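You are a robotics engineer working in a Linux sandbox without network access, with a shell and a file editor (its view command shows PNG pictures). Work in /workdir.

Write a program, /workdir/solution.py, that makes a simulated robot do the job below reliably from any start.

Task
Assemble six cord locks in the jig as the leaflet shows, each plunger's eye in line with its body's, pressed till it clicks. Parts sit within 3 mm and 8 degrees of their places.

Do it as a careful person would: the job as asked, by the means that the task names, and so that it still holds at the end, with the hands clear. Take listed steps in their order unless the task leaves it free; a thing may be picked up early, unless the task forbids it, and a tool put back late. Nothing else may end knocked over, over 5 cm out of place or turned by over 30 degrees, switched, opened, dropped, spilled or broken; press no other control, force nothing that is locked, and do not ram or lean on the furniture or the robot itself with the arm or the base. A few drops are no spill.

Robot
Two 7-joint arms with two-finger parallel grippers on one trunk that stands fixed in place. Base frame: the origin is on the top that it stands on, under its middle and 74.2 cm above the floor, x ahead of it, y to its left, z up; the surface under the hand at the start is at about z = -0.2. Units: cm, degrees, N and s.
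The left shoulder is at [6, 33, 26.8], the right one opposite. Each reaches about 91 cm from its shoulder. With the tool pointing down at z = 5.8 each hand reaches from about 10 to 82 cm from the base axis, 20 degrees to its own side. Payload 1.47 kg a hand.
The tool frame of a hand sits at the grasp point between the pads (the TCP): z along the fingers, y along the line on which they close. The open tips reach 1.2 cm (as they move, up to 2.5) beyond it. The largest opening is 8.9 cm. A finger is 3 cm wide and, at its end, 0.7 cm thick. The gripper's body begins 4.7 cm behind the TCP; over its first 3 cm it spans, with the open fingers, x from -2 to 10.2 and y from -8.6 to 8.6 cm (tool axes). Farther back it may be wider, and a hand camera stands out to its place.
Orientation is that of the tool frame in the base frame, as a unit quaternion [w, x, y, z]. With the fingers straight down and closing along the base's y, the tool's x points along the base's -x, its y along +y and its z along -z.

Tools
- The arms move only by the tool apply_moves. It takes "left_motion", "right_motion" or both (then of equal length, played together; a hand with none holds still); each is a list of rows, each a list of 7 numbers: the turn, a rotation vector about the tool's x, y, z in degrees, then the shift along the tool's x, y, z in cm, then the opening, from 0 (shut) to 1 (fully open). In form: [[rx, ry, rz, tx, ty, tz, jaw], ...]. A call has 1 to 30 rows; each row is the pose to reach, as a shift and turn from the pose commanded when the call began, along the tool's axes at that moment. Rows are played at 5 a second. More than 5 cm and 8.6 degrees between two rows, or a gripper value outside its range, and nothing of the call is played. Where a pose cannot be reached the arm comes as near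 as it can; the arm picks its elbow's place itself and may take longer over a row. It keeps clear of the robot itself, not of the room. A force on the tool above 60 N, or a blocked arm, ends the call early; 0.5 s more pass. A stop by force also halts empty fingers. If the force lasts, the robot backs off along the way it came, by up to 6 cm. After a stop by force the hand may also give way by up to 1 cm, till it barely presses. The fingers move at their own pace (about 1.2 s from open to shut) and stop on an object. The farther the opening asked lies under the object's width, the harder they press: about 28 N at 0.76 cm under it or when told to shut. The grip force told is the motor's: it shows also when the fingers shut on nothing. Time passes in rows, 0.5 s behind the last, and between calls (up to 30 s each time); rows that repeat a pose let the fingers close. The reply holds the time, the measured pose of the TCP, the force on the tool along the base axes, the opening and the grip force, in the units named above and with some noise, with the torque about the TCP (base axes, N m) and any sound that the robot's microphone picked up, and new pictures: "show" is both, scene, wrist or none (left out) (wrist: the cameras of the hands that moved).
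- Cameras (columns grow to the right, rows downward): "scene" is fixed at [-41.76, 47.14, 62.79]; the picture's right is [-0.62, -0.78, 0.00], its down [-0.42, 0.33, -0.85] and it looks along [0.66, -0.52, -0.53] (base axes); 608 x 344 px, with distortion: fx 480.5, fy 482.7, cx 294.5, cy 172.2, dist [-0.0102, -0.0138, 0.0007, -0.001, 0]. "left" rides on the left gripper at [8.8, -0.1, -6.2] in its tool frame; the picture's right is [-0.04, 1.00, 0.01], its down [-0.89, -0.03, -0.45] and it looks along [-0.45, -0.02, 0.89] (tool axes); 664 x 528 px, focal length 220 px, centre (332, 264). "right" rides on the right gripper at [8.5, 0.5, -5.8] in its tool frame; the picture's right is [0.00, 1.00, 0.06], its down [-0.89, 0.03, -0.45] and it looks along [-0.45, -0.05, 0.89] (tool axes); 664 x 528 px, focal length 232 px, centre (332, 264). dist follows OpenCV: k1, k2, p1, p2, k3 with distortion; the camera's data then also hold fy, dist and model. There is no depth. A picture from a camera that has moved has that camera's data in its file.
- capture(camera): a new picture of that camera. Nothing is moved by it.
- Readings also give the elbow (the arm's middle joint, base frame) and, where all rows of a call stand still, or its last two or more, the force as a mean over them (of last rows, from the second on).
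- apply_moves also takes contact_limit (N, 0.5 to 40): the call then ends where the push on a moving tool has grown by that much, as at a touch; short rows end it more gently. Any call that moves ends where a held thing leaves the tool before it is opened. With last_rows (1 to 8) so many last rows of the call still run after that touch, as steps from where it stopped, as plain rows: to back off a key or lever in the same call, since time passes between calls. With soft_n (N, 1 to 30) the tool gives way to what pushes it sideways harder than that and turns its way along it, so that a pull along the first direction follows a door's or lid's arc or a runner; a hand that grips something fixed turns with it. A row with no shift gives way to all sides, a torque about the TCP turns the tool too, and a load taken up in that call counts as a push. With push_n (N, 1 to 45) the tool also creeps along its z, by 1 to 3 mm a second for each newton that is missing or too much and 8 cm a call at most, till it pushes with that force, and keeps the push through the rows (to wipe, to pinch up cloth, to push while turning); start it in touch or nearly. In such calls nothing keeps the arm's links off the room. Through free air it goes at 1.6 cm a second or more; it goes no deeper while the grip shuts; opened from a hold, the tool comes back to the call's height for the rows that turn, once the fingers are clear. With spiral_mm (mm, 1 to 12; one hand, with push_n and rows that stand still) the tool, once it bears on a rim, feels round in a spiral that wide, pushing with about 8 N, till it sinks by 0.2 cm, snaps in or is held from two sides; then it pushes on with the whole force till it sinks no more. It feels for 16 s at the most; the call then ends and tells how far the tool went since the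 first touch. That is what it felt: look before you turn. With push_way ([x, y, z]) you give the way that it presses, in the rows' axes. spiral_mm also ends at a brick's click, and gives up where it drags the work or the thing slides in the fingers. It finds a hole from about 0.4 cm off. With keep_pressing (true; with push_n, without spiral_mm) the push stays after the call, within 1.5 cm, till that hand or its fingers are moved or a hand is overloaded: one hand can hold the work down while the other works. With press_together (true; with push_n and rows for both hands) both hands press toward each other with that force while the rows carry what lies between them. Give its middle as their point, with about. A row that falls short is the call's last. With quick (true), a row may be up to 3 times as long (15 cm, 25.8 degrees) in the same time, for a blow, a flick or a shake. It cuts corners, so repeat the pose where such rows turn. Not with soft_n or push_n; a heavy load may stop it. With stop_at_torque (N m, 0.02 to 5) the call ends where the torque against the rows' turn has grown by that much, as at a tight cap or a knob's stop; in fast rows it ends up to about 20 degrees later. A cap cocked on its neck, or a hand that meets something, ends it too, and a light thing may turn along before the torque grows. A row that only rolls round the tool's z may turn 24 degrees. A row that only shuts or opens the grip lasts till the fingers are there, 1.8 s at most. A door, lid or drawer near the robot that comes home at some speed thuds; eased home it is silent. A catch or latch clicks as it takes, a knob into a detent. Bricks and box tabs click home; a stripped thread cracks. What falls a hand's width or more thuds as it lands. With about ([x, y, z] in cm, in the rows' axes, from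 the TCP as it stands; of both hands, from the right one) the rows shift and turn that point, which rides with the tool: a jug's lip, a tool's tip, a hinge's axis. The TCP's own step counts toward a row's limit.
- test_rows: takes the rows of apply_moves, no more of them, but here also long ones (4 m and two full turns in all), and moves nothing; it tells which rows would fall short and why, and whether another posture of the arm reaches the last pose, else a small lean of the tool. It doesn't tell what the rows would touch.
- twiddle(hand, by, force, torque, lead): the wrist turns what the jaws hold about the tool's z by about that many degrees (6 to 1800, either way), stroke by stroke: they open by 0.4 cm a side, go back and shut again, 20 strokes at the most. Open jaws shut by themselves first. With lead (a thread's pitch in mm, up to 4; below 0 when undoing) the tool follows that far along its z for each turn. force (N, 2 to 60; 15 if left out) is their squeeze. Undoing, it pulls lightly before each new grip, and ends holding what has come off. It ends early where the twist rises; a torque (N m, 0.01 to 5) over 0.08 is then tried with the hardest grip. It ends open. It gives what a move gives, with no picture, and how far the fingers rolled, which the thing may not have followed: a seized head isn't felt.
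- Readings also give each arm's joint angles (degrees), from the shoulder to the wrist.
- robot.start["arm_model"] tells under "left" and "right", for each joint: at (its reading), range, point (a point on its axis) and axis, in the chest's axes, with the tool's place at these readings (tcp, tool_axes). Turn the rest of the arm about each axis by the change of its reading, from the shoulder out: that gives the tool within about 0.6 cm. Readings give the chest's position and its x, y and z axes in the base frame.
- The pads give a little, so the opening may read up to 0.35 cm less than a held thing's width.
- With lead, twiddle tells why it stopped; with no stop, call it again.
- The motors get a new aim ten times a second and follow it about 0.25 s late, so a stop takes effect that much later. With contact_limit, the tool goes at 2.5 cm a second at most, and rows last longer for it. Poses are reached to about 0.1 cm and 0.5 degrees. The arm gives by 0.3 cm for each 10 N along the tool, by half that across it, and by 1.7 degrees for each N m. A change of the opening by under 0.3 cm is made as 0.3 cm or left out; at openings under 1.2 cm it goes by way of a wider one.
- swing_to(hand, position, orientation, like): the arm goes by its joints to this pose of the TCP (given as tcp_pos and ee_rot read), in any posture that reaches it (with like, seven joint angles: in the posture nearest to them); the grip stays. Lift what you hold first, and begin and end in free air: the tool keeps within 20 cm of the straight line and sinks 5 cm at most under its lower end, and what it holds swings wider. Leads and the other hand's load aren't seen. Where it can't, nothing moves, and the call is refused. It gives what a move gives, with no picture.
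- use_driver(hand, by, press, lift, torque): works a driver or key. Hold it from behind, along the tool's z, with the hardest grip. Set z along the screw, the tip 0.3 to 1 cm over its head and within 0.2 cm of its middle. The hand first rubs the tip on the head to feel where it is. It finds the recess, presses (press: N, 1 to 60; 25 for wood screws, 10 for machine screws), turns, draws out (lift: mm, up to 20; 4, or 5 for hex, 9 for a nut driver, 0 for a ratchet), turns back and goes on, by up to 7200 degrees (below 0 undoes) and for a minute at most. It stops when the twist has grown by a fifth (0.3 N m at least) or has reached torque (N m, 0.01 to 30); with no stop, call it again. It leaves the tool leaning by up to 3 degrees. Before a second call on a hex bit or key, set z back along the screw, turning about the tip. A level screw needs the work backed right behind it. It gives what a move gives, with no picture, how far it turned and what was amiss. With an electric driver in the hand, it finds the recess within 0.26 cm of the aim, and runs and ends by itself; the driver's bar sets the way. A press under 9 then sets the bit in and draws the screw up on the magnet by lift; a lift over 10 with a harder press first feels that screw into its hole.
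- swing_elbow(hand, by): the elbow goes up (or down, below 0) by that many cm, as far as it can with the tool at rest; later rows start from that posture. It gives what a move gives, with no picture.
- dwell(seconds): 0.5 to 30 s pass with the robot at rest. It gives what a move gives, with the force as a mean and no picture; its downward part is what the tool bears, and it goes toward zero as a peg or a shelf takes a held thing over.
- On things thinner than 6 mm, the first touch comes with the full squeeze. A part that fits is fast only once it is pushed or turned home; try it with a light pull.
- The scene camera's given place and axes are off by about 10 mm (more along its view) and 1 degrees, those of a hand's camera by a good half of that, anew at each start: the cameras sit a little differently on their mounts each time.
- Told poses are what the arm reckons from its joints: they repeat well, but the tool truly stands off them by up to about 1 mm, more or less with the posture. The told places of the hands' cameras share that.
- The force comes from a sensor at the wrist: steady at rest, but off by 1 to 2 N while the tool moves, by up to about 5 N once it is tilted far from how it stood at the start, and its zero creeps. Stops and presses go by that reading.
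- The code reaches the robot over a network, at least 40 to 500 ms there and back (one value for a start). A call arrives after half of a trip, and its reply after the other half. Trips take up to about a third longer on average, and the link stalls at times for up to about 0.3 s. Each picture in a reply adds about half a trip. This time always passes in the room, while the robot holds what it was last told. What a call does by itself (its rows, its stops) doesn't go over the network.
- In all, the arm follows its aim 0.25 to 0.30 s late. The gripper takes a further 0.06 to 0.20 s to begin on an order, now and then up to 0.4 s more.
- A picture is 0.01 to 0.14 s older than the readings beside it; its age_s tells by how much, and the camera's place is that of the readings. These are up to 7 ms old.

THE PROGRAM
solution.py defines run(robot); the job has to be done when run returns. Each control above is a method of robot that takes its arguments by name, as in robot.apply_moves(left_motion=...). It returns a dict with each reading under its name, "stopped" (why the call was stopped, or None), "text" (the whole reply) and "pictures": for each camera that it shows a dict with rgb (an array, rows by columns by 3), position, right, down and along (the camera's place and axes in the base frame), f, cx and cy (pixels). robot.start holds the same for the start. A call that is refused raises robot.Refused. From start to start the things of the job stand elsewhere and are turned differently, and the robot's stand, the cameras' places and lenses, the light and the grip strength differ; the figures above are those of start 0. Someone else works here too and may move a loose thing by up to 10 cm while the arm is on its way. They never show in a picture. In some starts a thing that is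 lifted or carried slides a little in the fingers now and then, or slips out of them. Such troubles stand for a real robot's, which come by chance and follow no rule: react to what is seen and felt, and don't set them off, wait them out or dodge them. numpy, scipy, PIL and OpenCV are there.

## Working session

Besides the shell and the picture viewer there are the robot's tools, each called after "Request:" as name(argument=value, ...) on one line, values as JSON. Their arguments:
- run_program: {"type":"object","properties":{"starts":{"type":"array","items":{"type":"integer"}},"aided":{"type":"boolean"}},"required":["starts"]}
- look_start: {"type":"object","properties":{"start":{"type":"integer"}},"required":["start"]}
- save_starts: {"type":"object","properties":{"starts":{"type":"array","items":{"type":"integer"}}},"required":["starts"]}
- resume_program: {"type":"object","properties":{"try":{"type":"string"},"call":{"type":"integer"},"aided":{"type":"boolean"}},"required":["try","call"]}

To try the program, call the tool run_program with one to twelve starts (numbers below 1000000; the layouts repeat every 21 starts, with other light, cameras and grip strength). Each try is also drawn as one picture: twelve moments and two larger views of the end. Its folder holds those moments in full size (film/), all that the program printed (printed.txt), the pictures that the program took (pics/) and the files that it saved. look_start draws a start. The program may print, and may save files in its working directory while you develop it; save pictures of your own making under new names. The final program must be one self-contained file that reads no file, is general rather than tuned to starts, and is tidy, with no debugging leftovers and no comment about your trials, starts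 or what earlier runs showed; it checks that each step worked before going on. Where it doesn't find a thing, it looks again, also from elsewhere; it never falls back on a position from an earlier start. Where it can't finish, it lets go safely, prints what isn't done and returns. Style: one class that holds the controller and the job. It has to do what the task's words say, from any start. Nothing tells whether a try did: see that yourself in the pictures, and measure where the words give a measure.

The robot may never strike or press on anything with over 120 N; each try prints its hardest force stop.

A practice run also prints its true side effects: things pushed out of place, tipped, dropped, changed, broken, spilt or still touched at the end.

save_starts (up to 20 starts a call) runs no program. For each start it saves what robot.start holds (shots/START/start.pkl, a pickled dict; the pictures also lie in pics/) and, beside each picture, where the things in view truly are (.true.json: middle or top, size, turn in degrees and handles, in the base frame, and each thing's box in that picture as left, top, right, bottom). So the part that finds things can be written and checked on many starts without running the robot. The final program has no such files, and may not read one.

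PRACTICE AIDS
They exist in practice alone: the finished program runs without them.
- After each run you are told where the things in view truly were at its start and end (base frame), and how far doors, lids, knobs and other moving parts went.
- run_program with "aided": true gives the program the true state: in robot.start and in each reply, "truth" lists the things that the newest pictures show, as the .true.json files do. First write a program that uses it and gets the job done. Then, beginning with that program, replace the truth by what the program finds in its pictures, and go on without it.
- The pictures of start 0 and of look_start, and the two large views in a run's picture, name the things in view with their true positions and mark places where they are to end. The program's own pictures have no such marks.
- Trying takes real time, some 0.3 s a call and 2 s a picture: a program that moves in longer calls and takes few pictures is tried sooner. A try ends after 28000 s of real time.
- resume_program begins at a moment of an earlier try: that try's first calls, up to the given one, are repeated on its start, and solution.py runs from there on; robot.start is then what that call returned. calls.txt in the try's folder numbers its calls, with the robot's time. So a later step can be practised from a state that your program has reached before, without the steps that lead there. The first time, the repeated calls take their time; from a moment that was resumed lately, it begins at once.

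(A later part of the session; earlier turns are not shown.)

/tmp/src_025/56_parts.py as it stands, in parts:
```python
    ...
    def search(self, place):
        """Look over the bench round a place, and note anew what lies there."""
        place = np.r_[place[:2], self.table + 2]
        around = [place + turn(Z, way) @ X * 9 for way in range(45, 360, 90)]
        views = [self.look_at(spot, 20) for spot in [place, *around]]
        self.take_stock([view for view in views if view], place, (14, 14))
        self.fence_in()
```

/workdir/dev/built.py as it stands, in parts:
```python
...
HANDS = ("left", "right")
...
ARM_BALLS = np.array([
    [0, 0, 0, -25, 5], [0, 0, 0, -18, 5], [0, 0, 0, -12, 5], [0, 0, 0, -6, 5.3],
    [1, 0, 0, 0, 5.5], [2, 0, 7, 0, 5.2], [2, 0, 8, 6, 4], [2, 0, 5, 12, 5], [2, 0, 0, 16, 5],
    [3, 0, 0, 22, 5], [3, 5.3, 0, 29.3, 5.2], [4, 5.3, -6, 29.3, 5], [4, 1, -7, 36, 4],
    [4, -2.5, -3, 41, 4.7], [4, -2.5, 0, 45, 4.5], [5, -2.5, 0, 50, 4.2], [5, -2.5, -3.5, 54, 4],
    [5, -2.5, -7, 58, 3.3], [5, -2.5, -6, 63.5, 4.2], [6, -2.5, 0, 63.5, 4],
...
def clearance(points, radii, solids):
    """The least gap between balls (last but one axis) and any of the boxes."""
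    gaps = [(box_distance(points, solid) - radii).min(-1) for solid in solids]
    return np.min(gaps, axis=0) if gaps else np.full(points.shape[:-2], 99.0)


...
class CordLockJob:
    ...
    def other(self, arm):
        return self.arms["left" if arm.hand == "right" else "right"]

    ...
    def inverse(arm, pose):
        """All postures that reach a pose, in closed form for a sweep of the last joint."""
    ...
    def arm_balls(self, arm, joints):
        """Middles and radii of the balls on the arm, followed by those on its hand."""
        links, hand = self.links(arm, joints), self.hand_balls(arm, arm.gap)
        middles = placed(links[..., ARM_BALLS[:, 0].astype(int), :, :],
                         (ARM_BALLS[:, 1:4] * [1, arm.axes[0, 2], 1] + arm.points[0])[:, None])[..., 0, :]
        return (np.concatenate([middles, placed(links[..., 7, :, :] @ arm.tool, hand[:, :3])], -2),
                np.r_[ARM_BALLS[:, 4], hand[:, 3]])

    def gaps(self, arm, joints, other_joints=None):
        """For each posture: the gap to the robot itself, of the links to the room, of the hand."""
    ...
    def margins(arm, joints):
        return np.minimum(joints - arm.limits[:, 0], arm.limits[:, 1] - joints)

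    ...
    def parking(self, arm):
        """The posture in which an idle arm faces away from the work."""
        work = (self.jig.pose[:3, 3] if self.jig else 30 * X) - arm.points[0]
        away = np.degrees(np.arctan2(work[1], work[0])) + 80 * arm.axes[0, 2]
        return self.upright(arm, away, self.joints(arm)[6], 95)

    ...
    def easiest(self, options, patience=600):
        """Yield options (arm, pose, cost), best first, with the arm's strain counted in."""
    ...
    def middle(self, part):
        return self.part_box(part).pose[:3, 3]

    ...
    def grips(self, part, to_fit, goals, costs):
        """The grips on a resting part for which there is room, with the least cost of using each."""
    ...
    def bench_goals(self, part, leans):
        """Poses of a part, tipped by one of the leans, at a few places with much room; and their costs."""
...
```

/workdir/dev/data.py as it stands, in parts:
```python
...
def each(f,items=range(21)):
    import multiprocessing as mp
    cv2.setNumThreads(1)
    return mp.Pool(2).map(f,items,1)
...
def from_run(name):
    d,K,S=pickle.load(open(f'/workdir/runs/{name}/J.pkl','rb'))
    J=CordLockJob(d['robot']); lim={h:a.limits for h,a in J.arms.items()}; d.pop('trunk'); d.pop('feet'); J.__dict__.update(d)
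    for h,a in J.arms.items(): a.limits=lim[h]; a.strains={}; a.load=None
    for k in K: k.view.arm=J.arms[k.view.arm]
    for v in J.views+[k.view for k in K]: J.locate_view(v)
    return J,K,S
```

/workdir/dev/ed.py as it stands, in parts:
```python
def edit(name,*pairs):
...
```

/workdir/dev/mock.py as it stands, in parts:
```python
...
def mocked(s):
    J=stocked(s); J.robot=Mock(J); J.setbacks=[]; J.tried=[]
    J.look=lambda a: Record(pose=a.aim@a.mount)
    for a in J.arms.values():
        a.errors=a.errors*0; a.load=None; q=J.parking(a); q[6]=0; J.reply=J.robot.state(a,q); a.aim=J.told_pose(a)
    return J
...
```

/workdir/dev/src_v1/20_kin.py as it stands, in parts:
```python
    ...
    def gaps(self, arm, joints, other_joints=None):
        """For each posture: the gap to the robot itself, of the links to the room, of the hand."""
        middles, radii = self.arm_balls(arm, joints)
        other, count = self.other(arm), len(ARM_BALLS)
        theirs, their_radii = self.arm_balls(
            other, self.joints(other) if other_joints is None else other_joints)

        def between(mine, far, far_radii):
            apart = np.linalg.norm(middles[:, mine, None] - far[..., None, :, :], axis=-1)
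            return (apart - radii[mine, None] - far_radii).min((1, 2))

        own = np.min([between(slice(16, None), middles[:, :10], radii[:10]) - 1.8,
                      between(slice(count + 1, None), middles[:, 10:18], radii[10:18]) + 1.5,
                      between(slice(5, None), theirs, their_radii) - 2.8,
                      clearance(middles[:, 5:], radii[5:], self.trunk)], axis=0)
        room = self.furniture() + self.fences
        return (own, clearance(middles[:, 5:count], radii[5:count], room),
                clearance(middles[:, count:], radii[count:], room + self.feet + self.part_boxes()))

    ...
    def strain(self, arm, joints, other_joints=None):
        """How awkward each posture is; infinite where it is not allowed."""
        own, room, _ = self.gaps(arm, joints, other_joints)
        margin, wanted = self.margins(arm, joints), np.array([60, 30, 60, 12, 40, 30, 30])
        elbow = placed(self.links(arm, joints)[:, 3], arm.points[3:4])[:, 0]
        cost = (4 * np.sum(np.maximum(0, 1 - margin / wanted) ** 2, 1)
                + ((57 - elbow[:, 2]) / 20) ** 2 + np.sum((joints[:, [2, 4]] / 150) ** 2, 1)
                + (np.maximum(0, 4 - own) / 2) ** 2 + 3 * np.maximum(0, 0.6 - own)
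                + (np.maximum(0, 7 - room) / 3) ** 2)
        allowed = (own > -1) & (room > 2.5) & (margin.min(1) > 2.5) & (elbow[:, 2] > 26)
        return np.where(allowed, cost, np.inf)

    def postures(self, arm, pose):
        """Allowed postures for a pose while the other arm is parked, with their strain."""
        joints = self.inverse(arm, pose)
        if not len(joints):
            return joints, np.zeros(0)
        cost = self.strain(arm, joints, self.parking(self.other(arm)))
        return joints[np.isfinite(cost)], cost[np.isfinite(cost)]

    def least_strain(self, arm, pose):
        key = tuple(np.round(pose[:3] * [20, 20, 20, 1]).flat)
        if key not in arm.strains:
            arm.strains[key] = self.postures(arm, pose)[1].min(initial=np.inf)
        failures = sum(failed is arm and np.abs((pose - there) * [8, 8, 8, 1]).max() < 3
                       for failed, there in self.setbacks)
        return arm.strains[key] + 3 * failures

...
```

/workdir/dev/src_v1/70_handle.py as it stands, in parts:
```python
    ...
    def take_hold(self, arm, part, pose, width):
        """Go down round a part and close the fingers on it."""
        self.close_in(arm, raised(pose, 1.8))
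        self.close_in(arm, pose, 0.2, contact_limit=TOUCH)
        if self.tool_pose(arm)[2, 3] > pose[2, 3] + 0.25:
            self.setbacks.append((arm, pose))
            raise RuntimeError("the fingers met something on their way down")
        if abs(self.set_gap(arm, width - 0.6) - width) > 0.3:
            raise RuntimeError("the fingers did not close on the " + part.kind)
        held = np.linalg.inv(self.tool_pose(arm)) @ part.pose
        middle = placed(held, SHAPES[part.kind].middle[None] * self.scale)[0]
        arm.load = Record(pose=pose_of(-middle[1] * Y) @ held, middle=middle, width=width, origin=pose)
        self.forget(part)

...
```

View /tmp/a.png

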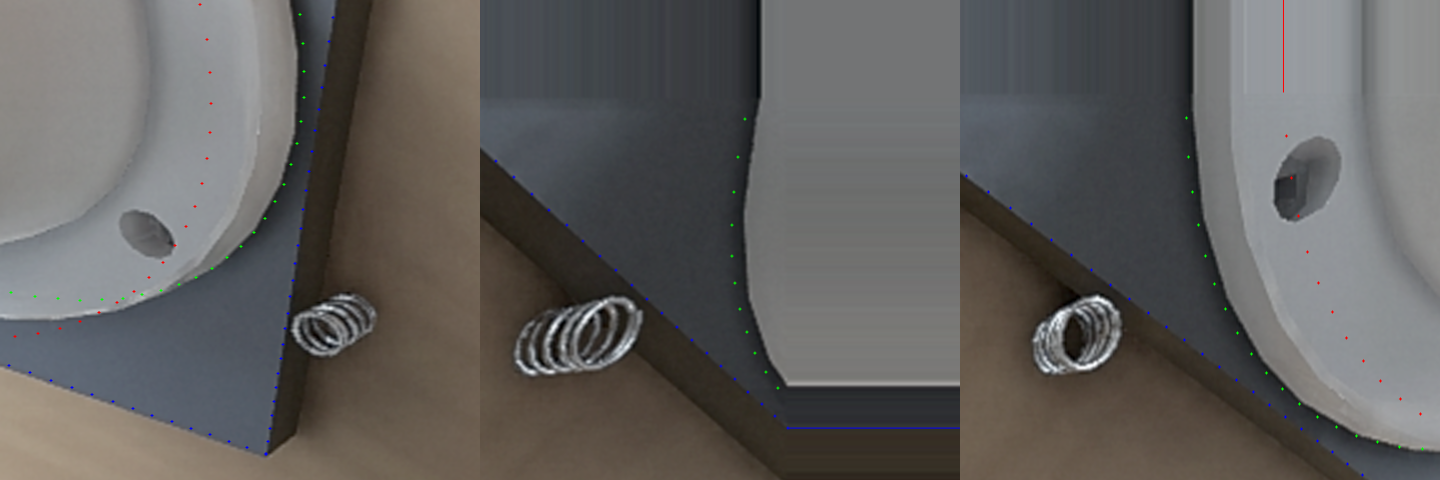

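```bash
cd /workdir && cat > dev/t63.py <<'E'
exec(open('/workdir/dev/data.py').read())
import re
np.set_printoptions(precision=1, suppress=True, linewidth=200,legacy='1.25')
J,K,S=from_run('046_start25212')
def terms(arm,q,oq=None):
    m,r=J.arm_balls(arm,q); o=J.other(arm); t,tr=J.arm_balls(o,J.parking(o) if oq is None else oq); n=len(ARM_BALLS)
    def b(I,far,fr,off=0):
        d=np.linalg.norm(m[I][:,None]-far,axis=-1)-r[I][:,None]-fr; i,j=np.unravel_index(d.argmin(),d.shape); return f'{d.min():.1f}({I[i]},{j+off})'
    A=np.arange(len(m))
    return ' '.join([b(A[16:],m[:10],r[:10]),b(A[n+1:],m[10:18],r[10:18],10),b(A[5:],t,tr),'%.1f'%clearance(m[5:],r[5:],J.trunk),'fore',b(A[12:16],m[:8],r[:8])])
if sys.argv[0].endswith('t63.py'):
    print(J.arms['right'].limits.T)
    seen=[]
    for f in sorted(glob.glob('runs/0[34]*/log.txt')):
        for l in open(f):
            m=re.search(r'short (\w+) .*\[([^\[]*)\] gaps',l)
            if m:
                q=np.array(m[2].split(),float); a=J.arms[m[1]]; a.gap=2.3
                if all(abs(q-s)[1:].max()>12 for s in seen) and J.margins(a,q).min()>3:
                    seen.append(q); print(m[1][0],q.astype(int),terms(a,q))
    k=[k for k in K if k.tag=='inspect' and k.kind=='spring' and abs(k.pose[1,3]+25.7)<.5][0]
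    p=Record(kind='spring',colour='steel',pose=k.pose,nest=None); J.parts=k.parts+[p]
    for x in [x for x in J.grips(p,False,*J.bench_goals(p,[0])) if x.arm.hand=='left'][::3]:
        x.arm.gap=2; q=J.inverse(x.arm,x.pose); q=q[J.gaps(x.arm,q,J.parking(J.other(x.arm)))[0].argmax()]; print('L',q.astype(int),terms(x.arm,q))
E
python3 dev/t63.py
```

```text
[[-175. -116. -175.   -3. -175.    2. -175.]
 [ 175.  118.  175.  181.  175.  178.  175.]]
r [106  18 -24 127 -12  20  46] 21.3(16,9) 12.5(23,17) 4.7(43,2) 10.0 fore 16.3(12,7)
r [  67   25    0  102   38   74 -130] 22.6(16,9) 11.4(24,17) 6.6(33,4) 13.4 fore 17.6(12,7)
r [ 45  17  34 117 -13  49 -49] 22.5(16,9) 13.2(24,17) 3.5(33,3) 11.5 fore 14.6(12,7)
r [ 62  20  19 117  -9  44 107] 22.4(16,9) 12.8(23,17) 7.1(31,3) 9.9 fore 15.4(12,7)
r [  61  -52  -37  169   -4   90 -140] 1.3(33,4) 10.6(24,17) 45.6(34,3) 16.8 fore 10.1(14,7)
r [ 89  -9   2 150   0  39 -49] 15.9(16,8) 13.3(24,17) 17.3(33,3) -2.0 fore 12.1(14,7)
r [ 68  11  14 125 -33  39  84] 22.2(16,9) 12.6(23,17) 8.3(43,2) 12.8 fore 14.9(12,7)
r [ 100  -18  -20  154   15   53 -124] 14.2(16,8) 12.2(24,17) 24.3(23,4) -1.8 fore 12.8(14,7)
r [126 -27 -35 168 -94  36 117] 10.6(19,4) 13.1(23,17) 22.8(33,3) -1.9 fore 10.2(14,7)
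r [  56   23   22  105    9   65 -129] 23.1(16,9) 11.8(24,17) 6.0(34,3) 11.9 fore 16.3(12,7)
r [ 32 -88  27 175  27  92 117] 0.3(33,3) 11.0(23,17) 39.0(20,33) 16.2 fore 3.6(14,7)
r [ 40 -31  49 148  28  57 -21] 11.8(16,7) 13.2(23,17) 15.7(33,3) -1.1 fore 9.1(14,7)
r [ 115  -12  -35  151   20   41 -106] 14.7(16,8) 12.5(24,17) 19.5(34,2) -2.2 fore 14.1(12,7)
r [ 64 -44  42 164  14  43  53] 8.4(16,6) 12.4(23,17) 24.9(33,4) -0.7 fore 5.3(14,7)
r [ 65  24  13 105  -6  53   0] 23.6(16,9) 12.8(23,17) 7.0(24,4) 17.6 fore 16.8(12,7)
r [ 97  -9   0 143   0  46  98] 17.6(16,8) 12.7(23,17) 16.7(43,3) -0.8 fore 13.7(12,7)
r [ 86  -6   6 134  -3  71 -10] 19.8(16,8) 12.5(23,17) 14.7(33,3) -0.8 fore 14.4(12,7)
r [ 90  22 -12 110 -18  56 119] 23.5(16,9) 12.7(23,17) 7.6(21,4) 12.7 fore 17.5(12,7)
r [122 -14 -31 147 -34  54 -58] 18.1(16,8) 12.9(24,17) 19.9(23,4) -0.3 fore 14.4(12,7)
r [  65   33   11   89    9   72 -135] 24.5(16,9) 11.5(24,17) 5.0(34,2) 17.0 fore 18.0(12,7)
r [ 88  -7  10 144 -35  70 140] 18.8(16,8) 12.7(23,17) 20.6(20,49) 0.0 fore 12.9(14,7)
r [ 14 -61  36 167  20  87 142] 0.1(33,4) 11.8(23,17) 36.4(14,33) 17.9 fore 5.0(14,7)
r [ 44 -30  58 161   9  38  86] 7.6(16,6) 12.7(23,17) 24.2(43,2) -1.7 fore 5.1(14,7)
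r [ 49 -16  45 158  20  35  55] 9.6(16,7) 12.5(23,17) 22.9(43,2) -2.6 fore 6.7(14,7)
r [ 48  12  36 124 -37  42 -97] 22.4(16,7) 12.6(24,17) 7.3(34,3) 9.7 fore 13.8(12,7)
r [-27 -38 105 119  24  94 153] 15.5(33,6) 11.6(24,17) 9.0(20,4) -0.8 fore 11.4(12,7)
r [ 57 -15  36 159 -64  30 120] 12.2(19,5) 13.2(23,17) 20.4(43,2) -0.1 fore 7.1(14,7)
r [118  35 -51  95  22  84 158] 23.7(16,9) 12.1(24,17) 6.6(20,8) 10.0 fore 19.3(12,7)
r [113  -8 -18 142 -10  65 -14] 18.3(16,8) 12.8(23,17) 18.3(33,2) -1.2 fore 14.6(12,7)
r [100 -32  -7 157  -4  55  28] 14.4(16,8) 12.3(23,17) 21.4(33,4) -0.7 fore 11.1(14,7)
r [ 70  14  16 124 -44  68 138] 22.6(16,9) 12.7(23,17) 9.6(20,4) 8.2 fore 14.9(12,7)
r [ 37 -33  76 158 110   7 -67] 2.3(17,5) 12.9(24,17) 16.9(33,4) -1.1 fore 5.2(14,7)
r [ 40   8  44 127 -35  41  81] 20.9(16,7) 12.6(23,17) 7.7(43,3) 12.9 fore 13.0(12,7)
r [ 84 -17  -2 154  27  47  67] 13.7(16,8) 12.4(23,17) 21.6(43,3) -1.2 fore 11.5(14,7)
r [ 84  15  -5 114   1  51  14] 22.4(16,9) 12.6(23,17) 7.2(24,4) 14.9 fore 16.8(12,7)
l [100 -18 -12 155  -5  42  19] 14.9(16,8) 12.7(24,17) 16.9(33,3) -1.6 fore 12.0(14,7)
l [107  23 -21  99 -11  68 -60] 24.3(16,9) 12.3(23,17) -0.2(33,3) 8.7 fore 18.6(12,7)
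l [104   7  -6 132 -17  78 162] 19.4(33,3) 12.3(23,17) 14.4(20,4) -0.8 fore 15.2(12,7)
l [ 91  30 -11  98   7  52 118] 23.9(16,9) 12.8(24,17) -0.1(30,3) 12.8 fore 18.3(12,7)
l [118  40 -44  93  13  71 127] 24.1(16,9) 12.3(24,17) 1.3(21,4) 6.5 fore 19.4(12,7)
l [115 -35 -23 173  51   6 -78] 3.1(17,4) 12.7(23,17) 20.3(33,4) -0.7 fore 8.1(14,7)
l [ 60 -13  39 140  -8  63 -48] 16.6(16,7) 12.8(23,17) 15.5(20,37) -0.6 fore 11.7(14,7)
l [ 47 -47  39 166   6  89 144] -0.3(33,4) 11.8(24,17) 32.3(20,46) 10.3 fore 5.0(14,7)
l [ 88  25  -1 106 -25  51 -74] 24.0(16,9) 12.7(23,17) 1.2(24,3) 10.9 fore 17.3(12,7)
l [ 35  14  70 127 -29  88 164] 17.1(33,5) 11.7(23,17) 15.2(20,37) -1.1 fore 11.6(12,7)
l [ 60  -4  32 147   3  36  65] 14.7(16,7) 12.5(24,17) 17.3(34,2) -1.4 fore 10.5(14,7)
l [-61 -44 129  89  36  65  68] 23.8(16,9) 11.8(24,17) 0.1(30,3) 6.7 fore 14.4(12,7)
l [  18   61   88  111  -30  101 -123] 18.0(33,6) 9.7(23,17) 8.5(20,4) -0.6 fore 12.7(12,7)
l [ 53 -50  58 169  40  38  27] 3.0(16,6) 12.7(24,17) 24.7(33,3) -1.5 fore 2.9(14,7)
l [123  42 -55  93  37  65 160] 23.5(16,9) 12.9(23,17) 1.2(24,4) 6.5 fore 19.5(12,7)
l [  91  -14   -8  150   26   45 -105] 14.7(16,8) 12.4(23,17) 18.9(43,3) -0.5 fore 12.9(14,7)
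l [ 108   19  -24  116  -13   33 -123] 22.6(16,9) 12.6(23,17) 1.1(43,3) 9.5 fore 17.4(12,7)
l [ 72  -2  23 132 -10  67 154] 20.2(16,7) 13.0(23,17) 13.6(20,46) -0.4 fore 13.7(12,7)
l [132 -38 -33 161 -25  55 -54] 14.3(19,4) 12.9(23,17) 25.8(20,37) -0.0 fore 11.9(14,7)
l [ 51  -8  45 140  -7  62 -33] 16.1(16,7) 13.1(23,17) 17.0(20,46) -0.9 fore 11.3(14,7)
l [  71   25   43   91  -18   71 -153] 25.1(16,9) 11.8(23,17) -2.2(20,40) 6.1 fore 16.4(12,7)
r [72 49  9 75 -8 56 37] 25.8(16,9) 12.2(23,17) 2.8(20,8) 15.6 fore 18.8(12,7)
r [  74   49    6   75   -6   56 -143] 25.7(16,9) 12.2(24,17) 2.5(33,1) 15.0 fore 18.9(12,7)
r [-121   26   82  163    2   68 -150] 3.5(43,1) 11.9(24,17) 51.2(8,33) 24.7 fore 3.6(14,7)
r [-128   51   78  162  -22   72 -127] 3.5(43,1) 11.5(24,17) 55.2(40,1) 25.1 fore 4.0(14,7)
r [ -84    5   52  163   24   71 -169] 3.0(43,1) 12.0(24,17) 46.3(9,33) 24.4 fore 4.9(14,7)
r [-16 -30  27 174  21  66  -2] 3.1(37,0) 12.5(23,17) 35.8(10,33) 20.6 fore 3.9(14,7)
r [ 48 -33  25 176  10  66 -15] 2.0(46,0) 12.8(23,17) 36.0(20,4) 10.5 fore 3.5(14,7)
r [114 -47 -58 173 -37  77  25] 2.9(46,0) 11.5(23,17) 35.7(20,4) 9.7 fore 8.6(15,4)
r [102 -37 -42 174 -26  71  15] 2.6(46,0) 11.9(23,17) 35.5(20,4) 10.0 fore 8.2(15,4)
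r [124 -61 -70 171 -47  88  35] 3.0(46,0) 10.7(23,17) 35.5(20,4) 9.6 fore 9.3(15,4)
l [152  54 -91 137  64  65  69] 16.6(16,8) 11.8(24,17) 22.2(31,3) 3.1 fore 15.6(12,7)
r [ 23 -35  12 176  -6  66 -20] 3.6(46,1) 12.9(23,17) 42.7(14,33) 20.2 fore 4.6(14,7)
r [  6 -30 -14 174   1  64  15] 3.9(37,0) 12.2(23,17) 42.9(7,33) 20.2 fore 7.2(14,7)
r [-24 -30  66 164   9  72 148] 2.9(33,3) 12.8(23,17) 31.7(10,33) 17.6 fore 3.9(14,7)
r [  58  -32  -97  164   -3   68 -143] 3.1(43,1) 11.8(24,17) 48.6(6,33) 22.2 fore 12.0(15,4)
r [  54  -55 -101  163  -24   73 -123] 3.3(43,1) 11.4(24,17) 48.7(5,33) 21.8 fore 12.1(12,7)
r [-46  96  97 168 -60 117  54] 2.4(46,0) 8.5(23,17) 35.6(20,4) 9.8 fore 2.2(15,6)
r [ 65 -31   4 175  -1  65  -6] 3.3(46,0) 12.6(23,17) 35.5(20,4) 9.5 fore 5.5(14,7)
r [129 -74 -76 170 -54  99  43] 2.8(46,0) 9.9(23,17) 35.6(20,4) 9.8 fore 9.7(15,4)
L [  95   31  -10  118  128   21 -140] 20.4(16,9) 12.6(23,17) 0.4(33,2) 2.8 fore 16.6(12,7)
L [ 111   33  -25  127  169   39 -160] 20.4(16,9) 12.7(23,17) 1.4(40,0) -1.4 fore 16.3(12,7)
L [-150  -53 -123  130 -158   54  128] 21.1(16,9) 13.0(24,17) 1.1(40,0) -1.8 fore 15.0(12,7)
L [119  37 -35 113  54  29 119] 20.9(16,9) 13.2(24,17) 1.6(30,2) 2.9 fore 17.8(12,7)
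L [127  40 -41 114  57  28 136] 20.8(16,9) 13.5(24,17) 1.6(30,2) 0.0 fore 17.9(12,7)
```

```bash
cd /workdir && python3 - <<'E'
exec(open('dev/ed.py').read())
edit('20_kin.py',("between(slice(16, None), middles[:, :10], radii[:10]) - 1.8,\n","between(slice(16, None), middles[:, :2], radii[:2]) - 3.2,\n                      between(slice(16, None), middles[:, 2:10], radii[2:10]) - 2.0,\n"),
("their_radii) - 2.8","their_radii) - 2.2"),("(own > -1)","(own > -1.6)"),("+ 3 * failures","+ 5 * failures"))
edit('70_handle.py',('"the fingers met something on their way down"','"the fingers did not get down to the " + part.kind'))
E
cat > dev/t64.py <<'E'
exec(open('/workdir/dev/mock.py').read())
def one(s):
    J=mocked(s); o=[]
    for p in list(J.parts):
        if clearance(J.middle(p)[None],0,J.trunk+J.feet)>7: continue
        G=J.grips(p,False,*J.bench_goals(p,[0])); r=[]
        for h in HANDS:
            g=list(itertools.islice(J.easiest([x for x in G if x.arm.hand==h],1500),10))
            if g:
                q,c=J.postures(g[0].arm,g[0].pose); own=J.gaps(g[0].arm,q[[c.argmin()]],J.parking(J.other(g[0].arm)))[0][0]
                r.append((g[0].cost,f'{h[0]}{g[0].cost:.0f}/g{own:.1f}/n{len(g)}'))
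        if not r or min(r)[0]>5: o.append(f'{p.kind}{J.middle(p)[:2].round()} '+' '.join(t for _,t in sorted(r)))
    if o: print(s,'; '.join(o),flush=True)
each(one)
E
sed -i '/^print(J.table/,$d' dev/t62.py; python3 dev/t62.py; timeout 540 python3 dev/t64.py
```

```text
left 14
14.2 9.6 lean 15 [  39.   44.   47.  114.  -60.   30. -144.] [-0.6 20.  -0.1]
23.5 16.9 lean 60 [ 111.   33.  -25.  127.  169.   39. -160.] [-1.1 10.4 -0.2]
right 14
20.9 15.5 lean 30 [-52.  53.  98. 173. -56.  77.  36.] [-1.5 16.1 -0.1]
6 spring[10. 44.] l7/g0.6/n10 r19/g-1.0/n8
12 spring[ 10. -26.] l14/g-0.7/n10 r21/g-1.6/n1
```

```bash
cd /workdir && ls && ls src dev | head -150 && cat dev/mk.sh dev/final.sh && wc -l solution.py dev/final_v2.py
```

```text
__pycache__
dev
pics
runs
shots
solution.py
src
start0
dev:
J0.pkl
J9.pkl
base0.py
built.py
cache
cal_0_left.npy
cal_0_right.npy
cal_9_left.npy
cal_9_right.npy
common.py
data.py
dbg.py
e1.py
e2.py
e3.py
e4.py
e5.py
e6.py
e7.py
ed.py
exp0.py
final.sh
final_v1.py
final_v2.py
harness.py
kept.py
kin0.py
layouts.py
lg.sh
m.py
meas.py
mis.sh
mk.sh
mock.py
mont.py
over.py
res.py
show.py
src_v1
stub1.py
t1.py
t10.py
t11.py
t12.py
t13.py
t14.py
t15.py
t16.py
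t17.py
t18.py
t19.py
t2.py
t20.py
t21.py
t22.py
t23.py
t24.py
t25.py
t26.py
t27.py
t28.py
t3.py
t30.py
t31.py
t32.py
t33.py
t34.py
t35.py
t36.py
t37.py
t38.py
t39.py
t4.py
t40.py
t41.py
t42.py
t43.py
t44.py
t45.py
t46.py
t47.py
t48.py
t49.py
t5.py
t50.py
t51.py
t52.py
t53.py
t54.py
t55.py
t56.py
t57.py
t58.py
t59.py
t6.py
t60.py
t61.py
t62.py
t63.py
t64.py
t7.py
t8.py
t9.py
tmp_mod.py
x1.py
x2.py
x3.py
x4.py

src:
00_head.py
05_util.py
07_shapes.py
08_things.py
10_init.py
20_kin.py
30_move.py
40_camera.py
45_fit.py
50_survey.py
52_leaflet.py
54_racks.py
56_parts.py
60_plan.py
70_handle.py
80_job.py
cd /workdir; cat src/*.py dev/dbg.py > solution.py; python3 -m py_compile solution.py && echo built
cd /workdir; cat src/*.py | grep -v "self\.note(" | python3 -c "
import sys
s=sys.stdin.read().replace('''    def note(self, *a, **k):
        pass

''','')
open('solution.py','w').write(s)"; python3 -m py_compile solution.py && echo final built
  2025 solution.py
  1953 dev/final_v2.py
  3978 total
```

```bash
cd /workdir && sh dev/final.sh && diff solution.py dev/final_v2.py; sed -n 1,400p solution.py
```

```text
final built
434,435c434
<         own = np.min([between(slice(16, None), middles[:, :2], radii[:2]) - 3.2,
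<                       between(slice(16, None), middles[:, 2:10], radii[2:10]) - 2.0,
---
>         own = np.min([between(slice(16, None), middles[:, :10], radii[:10]) - 1.8,
437c436
<                       between(slice(5, None), theirs, their_radii) - 2.2,
---
>                       between(slice(5, None), theirs, their_radii) - 2.8,
456c455
<         allowed = (own > -1.6) & (room > 2.5) & (margin.min(1) > 2.5) & (elbow[:, 2] > 26)
---
>         allowed = (own > -1) & (room > 2.5) & (margin.min(1) > 2.5) & (elbow[:, 2] > 26)
473c472
<         return arm.strains[key] + 5 * failures
---
>         return arm.strains[key] + 3 * failures
1600c1599
<             raise RuntimeError("the fingers did not get down to the " + part.kind)
---
>             raise RuntimeError("the fingers met something on their way down")
"""Assemble six barrel cord locks in their jig, as the leaflet shows.

Units are cm, degrees and N. A pose is a 4 x 4 matrix in the base frame.
"""
import heapq
import itertools
from types import SimpleNamespace as Record

import cv2
import numpy as np
from scipy import ndimage
from scipy.spatial.transform import Rotation

X, Y, Z = np.eye(3)
HANDS = ("left", "right")
POINTING_DOWN = np.diag([-1.0, 1.0, -1.0])

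# How far the tool may stand off its aim, since the arm moves in small steps.
LEAST_STEP = np.array([0.07] * 3 + [0.4] * 3)

# How high the hand waits over a grip, and up to what cost a planned grip counts as easy.
HOVER, EASY = 3.5, 6.0

# The force that counts as a touch, and the forces with which a plunger is pressed in turn.
TOUCH, PRESSES = 5.5, (8, 16, 24, 31, 37, 42, 45, 45, 49, 53)

# Where a part is tried in turn when it meets a rim: shifts across and along the line on which
# the fingers close, and a turn about the vertical.
AIMS = [(0, 0, 0), (0.13, 0, 0), (-0.13, 0, 0), (0, 0.13, 0), (0, -0.13, 0), (0.27, 0, 0), (-0.27, 0, 0),
        (0, 0, 7), (0, 0, -7)]

# The gripper: its widest gap, and how far the tips reach past the TCP at a gap.
WIDEST = 8.89
TIP_REACH = ([0.0, 1.0, 1.7, 3.0, 5.0, 7.0, 8.89], [2.45, 2.5, 2.52, 2.5, 2.28, 1.85, 1.2])

# Balls that cover the right arm, of which the left one is the mirror image: link, middle (from the
# shoulder, joints at zero), radius.
ARM_BALLS = np.array([
    [0, 0, 0, -25, 5], [0, 0, 0, -18, 5], [0, 0, 0, -12, 5], [0, 0, 0, -6, 5.3],
    [1, 0, 0, 0, 5.5], [2, 0, 7, 0, 5.2], [2, 0, 8, 6, 4], [2, 0, 5, 12, 5], [2, 0, 0, 16, 5],
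    [3, 0, 0, 22, 5], [3, 5.3, 0, 29.3, 5.2], [4, 5.3, -6, 29.3, 5], [4, 1, -7, 36, 4],
    [4, -2.5, -3, 41, 4.7], [4, -2.5, 0, 45, 4.5], [5, -2.5, 0, 50, 4.2], [5, -2.5, -3.5, 54, 4],
    [5, -2.5, -7, 58, 3.3], [5, -2.5, -6, 63.5, 4.2], [6, -2.5, 0, 63.5, 4],
    [6, -10.1, 0, 61.5, 4], [6, -9.5, 0, 66, 4.3]])

# Balls that cover the gripper's body: middle in the tool frame, radius.
PALM_BALLS = np.array([
    [0, 0, -17.5, 4.2], [0, 1.8, -13, 3.8], [0, -1.8, -13, 3.8], [0, 2.4, -9.5, 3.2],
    [0, -2.4, -9.5, 3.2], [0, 3, -6.8, 2.5], [0, -3, -6.8, 2.5], [0, 0, -6.8, 2.5],
    [-4.3, 0, -9.7, 2.2], [-4.3, 0, -11.3, 2.2], [5.5, 0, -11, 1.3]])


def unit(v):
    v = np.asarray(v, float)
    return v / np.maximum(np.linalg.norm(v, axis=-1, keepdims=True), 1e-12)


def turn(axis, degrees):
    """The rotation matrix about an axis; a stack of them for an array of angles."""
    return Rotation.from_rotvec(np.radians(degrees)[..., None] * unit(axis)).as_matrix()


def turn_vector(matrix):
    return Rotation.from_matrix(matrix).as_rotvec(degrees=True)


def angle_about(axis, a, b):
    """The angle that takes a to b about an axis."""
    a, b = (v - axis * np.sum(v * axis, -1, keepdims=True) for v in (a, b))
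    return np.degrees(np.arctan2(np.sum(np.cross(a, b) * axis, -1), np.sum(a * b, -1)))


def wrap(degrees, period=360.0):
    return (degrees + period / 2) % period - period / 2


def tilt(pose):
    """The angle between a frame's z and the vertical."""
    return np.degrees(np.arccos(np.clip(pose[..., 2, 2], -1, 1)))


def pose_of(position=(0, 0, 0), rotation=np.eye(3)):
    shape = np.broadcast_shapes(np.shape(position)[:-1], np.shape(rotation)[:-2])
    pose = np.zeros(shape + (4, 4))
    pose[..., :3, :3], pose[..., :3, 3], pose[..., 3, 3] = rotation, position, 1
    return pose


def small_pose(six):
    """The pose for a shift and a rotation vector."""
    return pose_of(six[:3], Rotation.from_rotvec(six[3:], degrees=True).as_matrix())


def raised(pose, by):
    return pose_of(Z * by) @ pose


def spun(pose, degrees):
    """The pose turned about its own z."""
    return pose @ pose_of(rotation=turn(Z, degrees))


def placed(pose, points):
    """Points of a frame (or a stack of frames) in its parent's coordinates."""
    return points @ np.swapaxes(pose[..., :3, :3], -1, -2) + pose[..., None, :3, 3]


def box(pose, half, rounding=0.0):
    return Record(pose=pose, half=np.array(half, float), rounding=rounding)


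def box_distance(points, solid):
    """Signed distance from a box whose upright edges are rounded."""
    d = np.abs((points - solid.pose[:3, 3]) @ solid.pose[:3, :3]) - solid.half
    a, b = d[..., 0] + solid.rounding, d[..., 1] + solid.rounding
    flat = np.hypot(np.maximum(a, 0), np.maximum(b, 0)) + np.minimum(np.maximum(a, b), 0)
    a, b = flat - solid.rounding, d[..., 2]
    return np.hypot(np.maximum(a, 0), np.maximum(b, 0)) + np.minimum(np.maximum(a, b), 0)


def clearance(points, radii, solids):
    """The least gap between balls (last but one axis) and any of the boxes."""
    gaps = [(box_distance(points, solid) - radii).min(-1) for solid in solids]
    return np.min(gaps, axis=0) if gaps else np.full(points.shape[:-2], 99.0)


def ring(radius, flat=np.inf, count=28):
    """The outline of a circle, which may have two flats."""
    angles = (np.arange(count) + 0.5) * 2 * np.pi / count
    return np.c_[radius * np.cos(angles), np.clip(radius * np.sin(angles), -flat, flat)]


def polygon(corners, step):
    """The outline through the corners and their opposites, as points at most a step apart."""
    half = np.concatenate([np.linspace(p, q, int(np.linalg.norm(q - p) / step) + 1, endpoint=False)
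                           for p, q in zip(corners, [*corners[1:], -corners[0]])])
    return np.r_[half, -half]


def plate(length, width, cut):
    """The outline of a rectangle with its corners cut."""
    a, b = length / 2, width / 2
    return polygon(np.array([(a, cut - b), (a, b - cut), (a - cut, b), (cut - a, b)]), 0.4)


def barrel(radius, flat):
    """The outline of a faceted barrel with two flats."""
    angles = np.arcsin(flat / radius) * np.linspace(-1, 1, 7)
    return polygon(radius * np.c_[np.cos(angles), np.sin(angles)], 0.16)


def level(outline, height):
    return np.c_[outline, np.full(len(outline), height)]


def eyes(radius, flat, size, height):
    """The two mouths of a hole that crosses a barrel along y."""
    x, z = ring(size, count=20).T
    y = np.minimum(np.sqrt(radius ** 2 - x ** 2), flat)
    return [np.c_[x, side * y, z + height] for side in (1, -1)]


def make_shape(prisms, holes=()):
    """A thing made of convex prisms (outline, foot, top), with the rims of its holes."""
    shape = Record(hulls=[], faces=[], holes=list(holes))
    loops = list(holes)
    for outline, foot, top in prisms:
        sides = unit(np.roll(outline, -1, 0) - outline) @ [[0, -1], [1, 0]]
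        shape.faces.append((np.r_[level(sides, 0), [Z, -Z]],
                            np.r_[np.sum(sides * outline, 1), top, -foot]))
        loops += [level(outline, foot), level(outline, top)]
        shape.hulls.append(np.concatenate(loops[-2:]))
    shape.points = np.concatenate([(loop + np.roll(loop, 1, 0)) / 2 for loop in loops])
    shape.tangents = np.concatenate([loop - np.roll(loop, 1, 0) for loop in loops])
    shape.half = np.ptp(shape.points, axis=0) / 2
    shape.middle = shape.points.min(0) + shape.half
    return shape


def visible_edges(shape, eye):
    """Points and tangents of the edges and flanks that are seen from a place in the shape's frame."""
    points, tangents = [shape.points], [shape.tangents]
    for hull in shape.hulls:
        foot, top = np.split(hull, 2)
        bearing = angle_about(Z, -eye, foot - eye)
        if np.ptp(bearing) < 170:
            count = int((top[0, 2] - foot[0, 2]) / 0.14)
            for i in (bearing.argmin(), bearing.argmax()):
                points.append(np.linspace(foot[i], top[i], count + 2)[1:-1])
                tangents.append(np.tile(0.14 * Z, (count, 1)))
    points, tangents = np.concatenate(points), np.concatenate(tangents)
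    seen = np.ones(len(points), bool)
    for normals, offsets in shape.faces:
        rates = (eye - points) @ normals.T + 1e-9
        shares = (offsets - 0.02 - points @ normals.T) / rates
        seen &= np.where(rates < 0, shares, 0).max(1).clip(0) > np.where(rates > 0, shares, 1).min(1)
    return points[seen], tangents[seen]


# The things at their nominal size. A part's frame has z up its axis from the end that goes in
# first, and y through its eye. The jig's frame lies on its top, x along the nests from 1 to 6.
PITCH, JIG_HEIGHT, NEST_DEPTH = 3.8, 1.5, 0.9
NESTS = np.outer((np.arange(6) - 2.5) * PITCH, X)
JIG = make_shape([(plate(23.9, 4.91, 0.36) - [0, 0.4], -JIG_HEIGHT, 0)],
                 [level(ring(0.995, 0.9, 24), 0) + nest for nest in NESTS])
RACK = (20.7, 4.4, 1.43)
KINDS = ("body", "spring", "plunger")
SHAPES = {
    "body": make_shape([(barrel(0.845, 0.745), 0, 2.57)],
                       [level(ring(0.57), 2.57), *eyes(0.845, 0.745, 0.29, 1.86)]),
    "spring": make_shape([(ring(0.49), 0, 1.3)]),
    "plunger": make_shape([(ring(0.515), 0.03, 1.48), (barrel(0.845, 0.745), 1.48, 1.93)],
                          eyes(0.515, 0.515, 0.27, 0.69))}

# The part of the bench that belongs to the job, in the jig's frame: its middle and half its size.
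BENCH_MIDDLE, BENCH_HALF = np.array([(4, 0, 0), (41.5, 29.5, 99)])

# Holes that stand out from the wall on both sides: middle, the way it faces, step to the wall.
MARKS = {"body": np.array([[(0, 0, 2.57), Z, 0.7 * X]]
                          + [[(0, side * 0.72, 1.86), side * Y, 0.47 * Z] for side in (1, -1)]
                          + [[(0, side * 0.66, 1.86), -side * Y, 0.42 * X] for side in (1, -1)]),
         "plunger": np.array([[(0, side * 0.47, 0.69), side * Y, 0.45 * Z] for side in (1, -1)])}

# The angles between its axis and the vertical at which each kind of part can rest.
TILTS = {"body": (0, 90), "spring": (0, 90), "plunger": (0, 81, 180)}

# Where each kind can be held across its axis: height, radius, and half the width over the flats.
# The first place of each leaves the part free to go into the jig.
HOLDS = {"body": [(2.05, 0.85, 0.75), (1.3, 0.85, 0.75), (0.55, 0.85, 0.75)],
         "spring": [(1.1, 0.49, 0.49), (0.65, 0.49, 0.49)],
         "plunger": [(1.74, 0.85, 0.75), (0.5, 0.52, 0.52)]}

# Heights above a nest's floor: of the rim that a part has to pass, and at which it may be let go.
RIMS = {"body": 0.9, "spring": 2.6, "plunger": 2.6}
SEATS = {"body": (0,), "spring": (2.05, 2.25), "plunger": (1.63,)}

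# How far past that height each kind is aimed; a plunger must not click before it is in line.
PAST = {"body": 0.1, "spring": 0.0, "plunger": -0.2}

# The force up to which each kind is pushed on its way in.
PUSHES = {"body": 2 * TOUCH, "spring": TOUCH, "plunger": TOUCH}

# Mixes of log red, green and blue in which each colour stands out from the wood.
TINTS = {"red": (1, -1, 0), "yellow": (0, 1, -1), "blue": (-1, 0, 1), "steel": (-0.5, -0.5, 1)}
HUES = {"red": 355, "yellow": 45, "blue": 220}


def colour_name(rgb):
    hue = cv2.cvtColor(np.float32([[rgb]]), cv2.COLOR_RGB2HSV)[0, 0, 0]
    return min(HUES, key=lambda name: abs(wrap(hue - HUES[name])))


class CordLockJob:
    """The controller of both arms, their eyes, and the job itself."""

    def __init__(self, robot):
        self.robot = robot
        self.reply = robot.start
        self.arms = {hand: self.describe_arm(hand) for hand in HANDS}
        self.table = 0.0
        self.scale = 1.0
        self.jig = None
        self.leaflet = None
        self.racks = []
        self.fences = []
        self.parts = []
        self.nests = []
        self.setbacks = []
        self.clicks = 0
        self.last_seen = None
        self.tried = []
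        self.vain_searches = 0
        self.extent = np.zeros(3)
        self.views = []
        self.matches = np.zeros((0, 6))
        self.trunk = [box(pose_of([0, 0, 2]), [5.55, 5.55, 6], 5.55),
                      box(pose_of([-1.3, 0, 9.2]), [10, 2.8, 1.4]),
                      box(pose_of([-11, 0, 47], turn(Y, -18)), [2.2, 2.2, 39], 2.2)]
        self.feet = [box(pose_of(arm.points[0] * [1, 1, 0] + middle), half, rounding)
                     for arm in self.arms.values()
                     for middle, half, rounding in (([-0.55, 0, -2], [8.6, 6.55, 2], 0),
                                                    ([0, 0, 0], [6.3, 6.3, 2], 6.3),
                                                    ([0, 0, 16], [5, 5, 16], 5))]

    # ------------------------------------------------------------ kinematics

    def describe_arm(self, hand):
        """The arm's geometry with all joints at zero, and its present state."""
        start = self.robot.start
        model, chest = start["arm_model"][hand], np.array(start["chest position"])
        tool = pose_of(chest + model["tcp"],
                       Rotation.from_matrix(np.transpose(model["tool_axes"])).as_matrix())
        arm = Record(hand=hand, limits=np.array(model["range"]), axes=unit(model["axis"]),
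                     points=chest + model["point"], gap=start[hand + "_finger_gap"], load=None)
        arm.limits[5, 0] = 2  # the wrist is never bent through its straight position
        links = self.links(arm, -np.array(model["at"]))[1:]
        arm.axes = np.round(np.einsum("nij,nj->ni", links[:, :3, :3], arm.axes))
        arm.points = placed(links, arm.points[:, None])[:, 0]
        arm.tool = links[-1] @ tool
        arm.aim = self.told_pose(arm)
        arm.mount = np.linalg.inv(arm.aim) @ self.told_camera(start["pictures"][hand])
        arm.errors, arm.strains = np.zeros(12), {}
        return arm

    def other(self, arm):
        return self.arms["left" if arm.hand == "right" else "right"]

    def joints(self, arm):
        return np.array(self.reply[arm.hand + "_joint angles"])

    def told_pose(self, arm):
        quaternion = np.roll(self.reply[arm.hand + "_ee_rot"], -1)
        return pose_of(self.reply[arm.hand + "_tcp_pos"], Rotation.from_quat(quaternion).as_matrix())

    @staticmethod
    def links(arm, joints):
        """How far the foot and each link have moved from where they are at zero."""
        frames = [np.broadcast_to(np.eye(4), joints.shape[:-1] + (4, 4))]
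        for i in range(7):
            rotation = turn(arm.axes[i], joints[..., i])
            frames.append(frames[-1] @ pose_of(arm.points[i] - rotation @ arm.points[i], rotation))
        return np.stack(frames, -3)

    def forward(self, arm, joints):
        return self.links(arm, joints)[..., 7, :, :] @ arm.tool

    def sag(self, arm, joints, errors):
        """What takes a told pose to the true one, given the errors of the joint readings."""
        return (self.forward(arm, joints + np.r_[errors[6:], 0])
                @ np.linalg.inv(self.forward(arm, joints)))

    def tool_pose(self, arm):
        return self.sag(arm, self.joints(arm), arm.errors) @ self.told_pose(arm)

    def follow(self, arm, joints, pose):
        """The joints that reach a nearby pose with the least change; None if there are none."""
        for _ in range(30):
            links = self.links(arm, joints)[1:]
            tool = links[-1] @ arm.tool
            error = np.r_[(pose[:3, 3] - tool[:3, 3]) / 30,
                          np.radians(turn_vector(pose[:3, :3] @ tool[:3, :3].T))]
            if np.abs(error).max() < 1e-3:
                return joints
            axes = np.einsum("nij,nj->ni", links[:, :3, :3], arm.axes)
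            levers = tool[:3, 3] - placed(links, arm.points[:, None])[:, 0]
            rates = np.c_[np.cross(axes, levers) / 30, axes]
            step = np.degrees(rates @ np.linalg.solve(rates.T @ rates + 1e-4 * np.eye(6), error))
            joints = joints + step * min(1, 12 / np.abs(step).max())
        return None

    @staticmethod
    def inverse(arm, pose):
        """All postures that reach a pose, in closed form for a sweep of the last joint."""
        shoulder, elbow, wrist = arm.points[[0, 3, 4]]
        sense, upper, fore = arm.axes[0, 2], elbow - shoulder, wrist - elbow
        last = np.arange(-172.0, 173.0, 4.0)
        hand = pose[:3, :3] @ arm.tool[:3, :3].T @ turn(Z, -sense * last)
        span = pose[:3, 3] - hand @ (arm.tool[:3, 3] - wrist) - shoulder
        cosine = ((np.sum(span ** 2, 1) - upper @ upper - fore @ fore)
                  / (2 * np.linalg.norm(upper) * np.linalg.norm(fore)))
        bend = np.degrees(np.arccos(np.clip(cosine, -1, 1))) + angle_about(Y, fore, upper)
        bent = turn(Y, bend)
        folded, line = unit(upper + bent @ fore), unit(span)
        side = unit(np.cross(Z, line))
        aligned = (np.stack([line, side, np.cross(line, side)], -1)
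                   @ np.stack([folded, Y + 0 * folded, np.cross(folded, Y)], -2))
        fifth, sixth = aligned @ bent @ Z, hand @ Y
        along5, along6 = np.sum(fifth * line, 1), np.sum(sixth * line, 1)
        square = -along5 * along6 / np.sqrt((1 - along5 ** 2) * (1 - along6 ** 2) + 1e-12)
        valid = (np.abs(cosine) < 0.97) & (np.abs(square) < 1)
        found = []
        for sign in (1, -1):
            swivel = (angle_about(line, fifth, sixth)
                      + sign * np.degrees(np.arccos(np.clip(square, -1, 1))))
            r = turn(line, swivel) @ aligned
            w = np.swapaxes(r @ bent, 1, 2) @ hand
            for lean in (1, -1):
                angles = np.degrees([
                    sense * np.arctan2(lean * r[:, 1, 2], lean * r[:, 0, 2]),
                    lean * np.arccos(np.clip(r[:, 2, 2], -1, 1)),
                    sense * np.arctan2(lean * r[:, 2, 1], -lean * r[:, 2, 0]), np.radians(bend),
                    sense * np.arctan2(-w[:, 0, 1], w[:, 1, 1]),
                    np.arctan2(-w[:, 2, 0], w[:, 2, 2]), np.radians(last)])
                found.append(angles.T[valid])
        found = np.concatenate(found)
        return found[np.all((found > arm.limits[:, 0] + 3) & (found < arm.limits[:, 1] - 3), 1)]

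    @staticmethod
    def tip_reach(gap):
        return np.interp(gap, *TIP_REACH)

    def finger_points(self, gap):
        """Points over the last 3 cm of both fingers, in the tool frame."""
        blade = itertools.product(np.linspace(-1.5, 1.5, 7), (0, 0.7), (0, 0.6, 1.2, 2, 3))
        rib = itertools.product((-0.8, 0, 0.8), (1.35,), (1.2, 2, 3))
        one = np.array([*blade, *rib]) * [1, 1, -1] + [0, gap / 2, self.tip_reach(gap)]
        return np.r_[one, one * [1, -1, 1]]

    def hand_balls(self, arm, gap, fingers=True):
        """Balls that cover the gripper and its camera, with or without the finger ends."""
```

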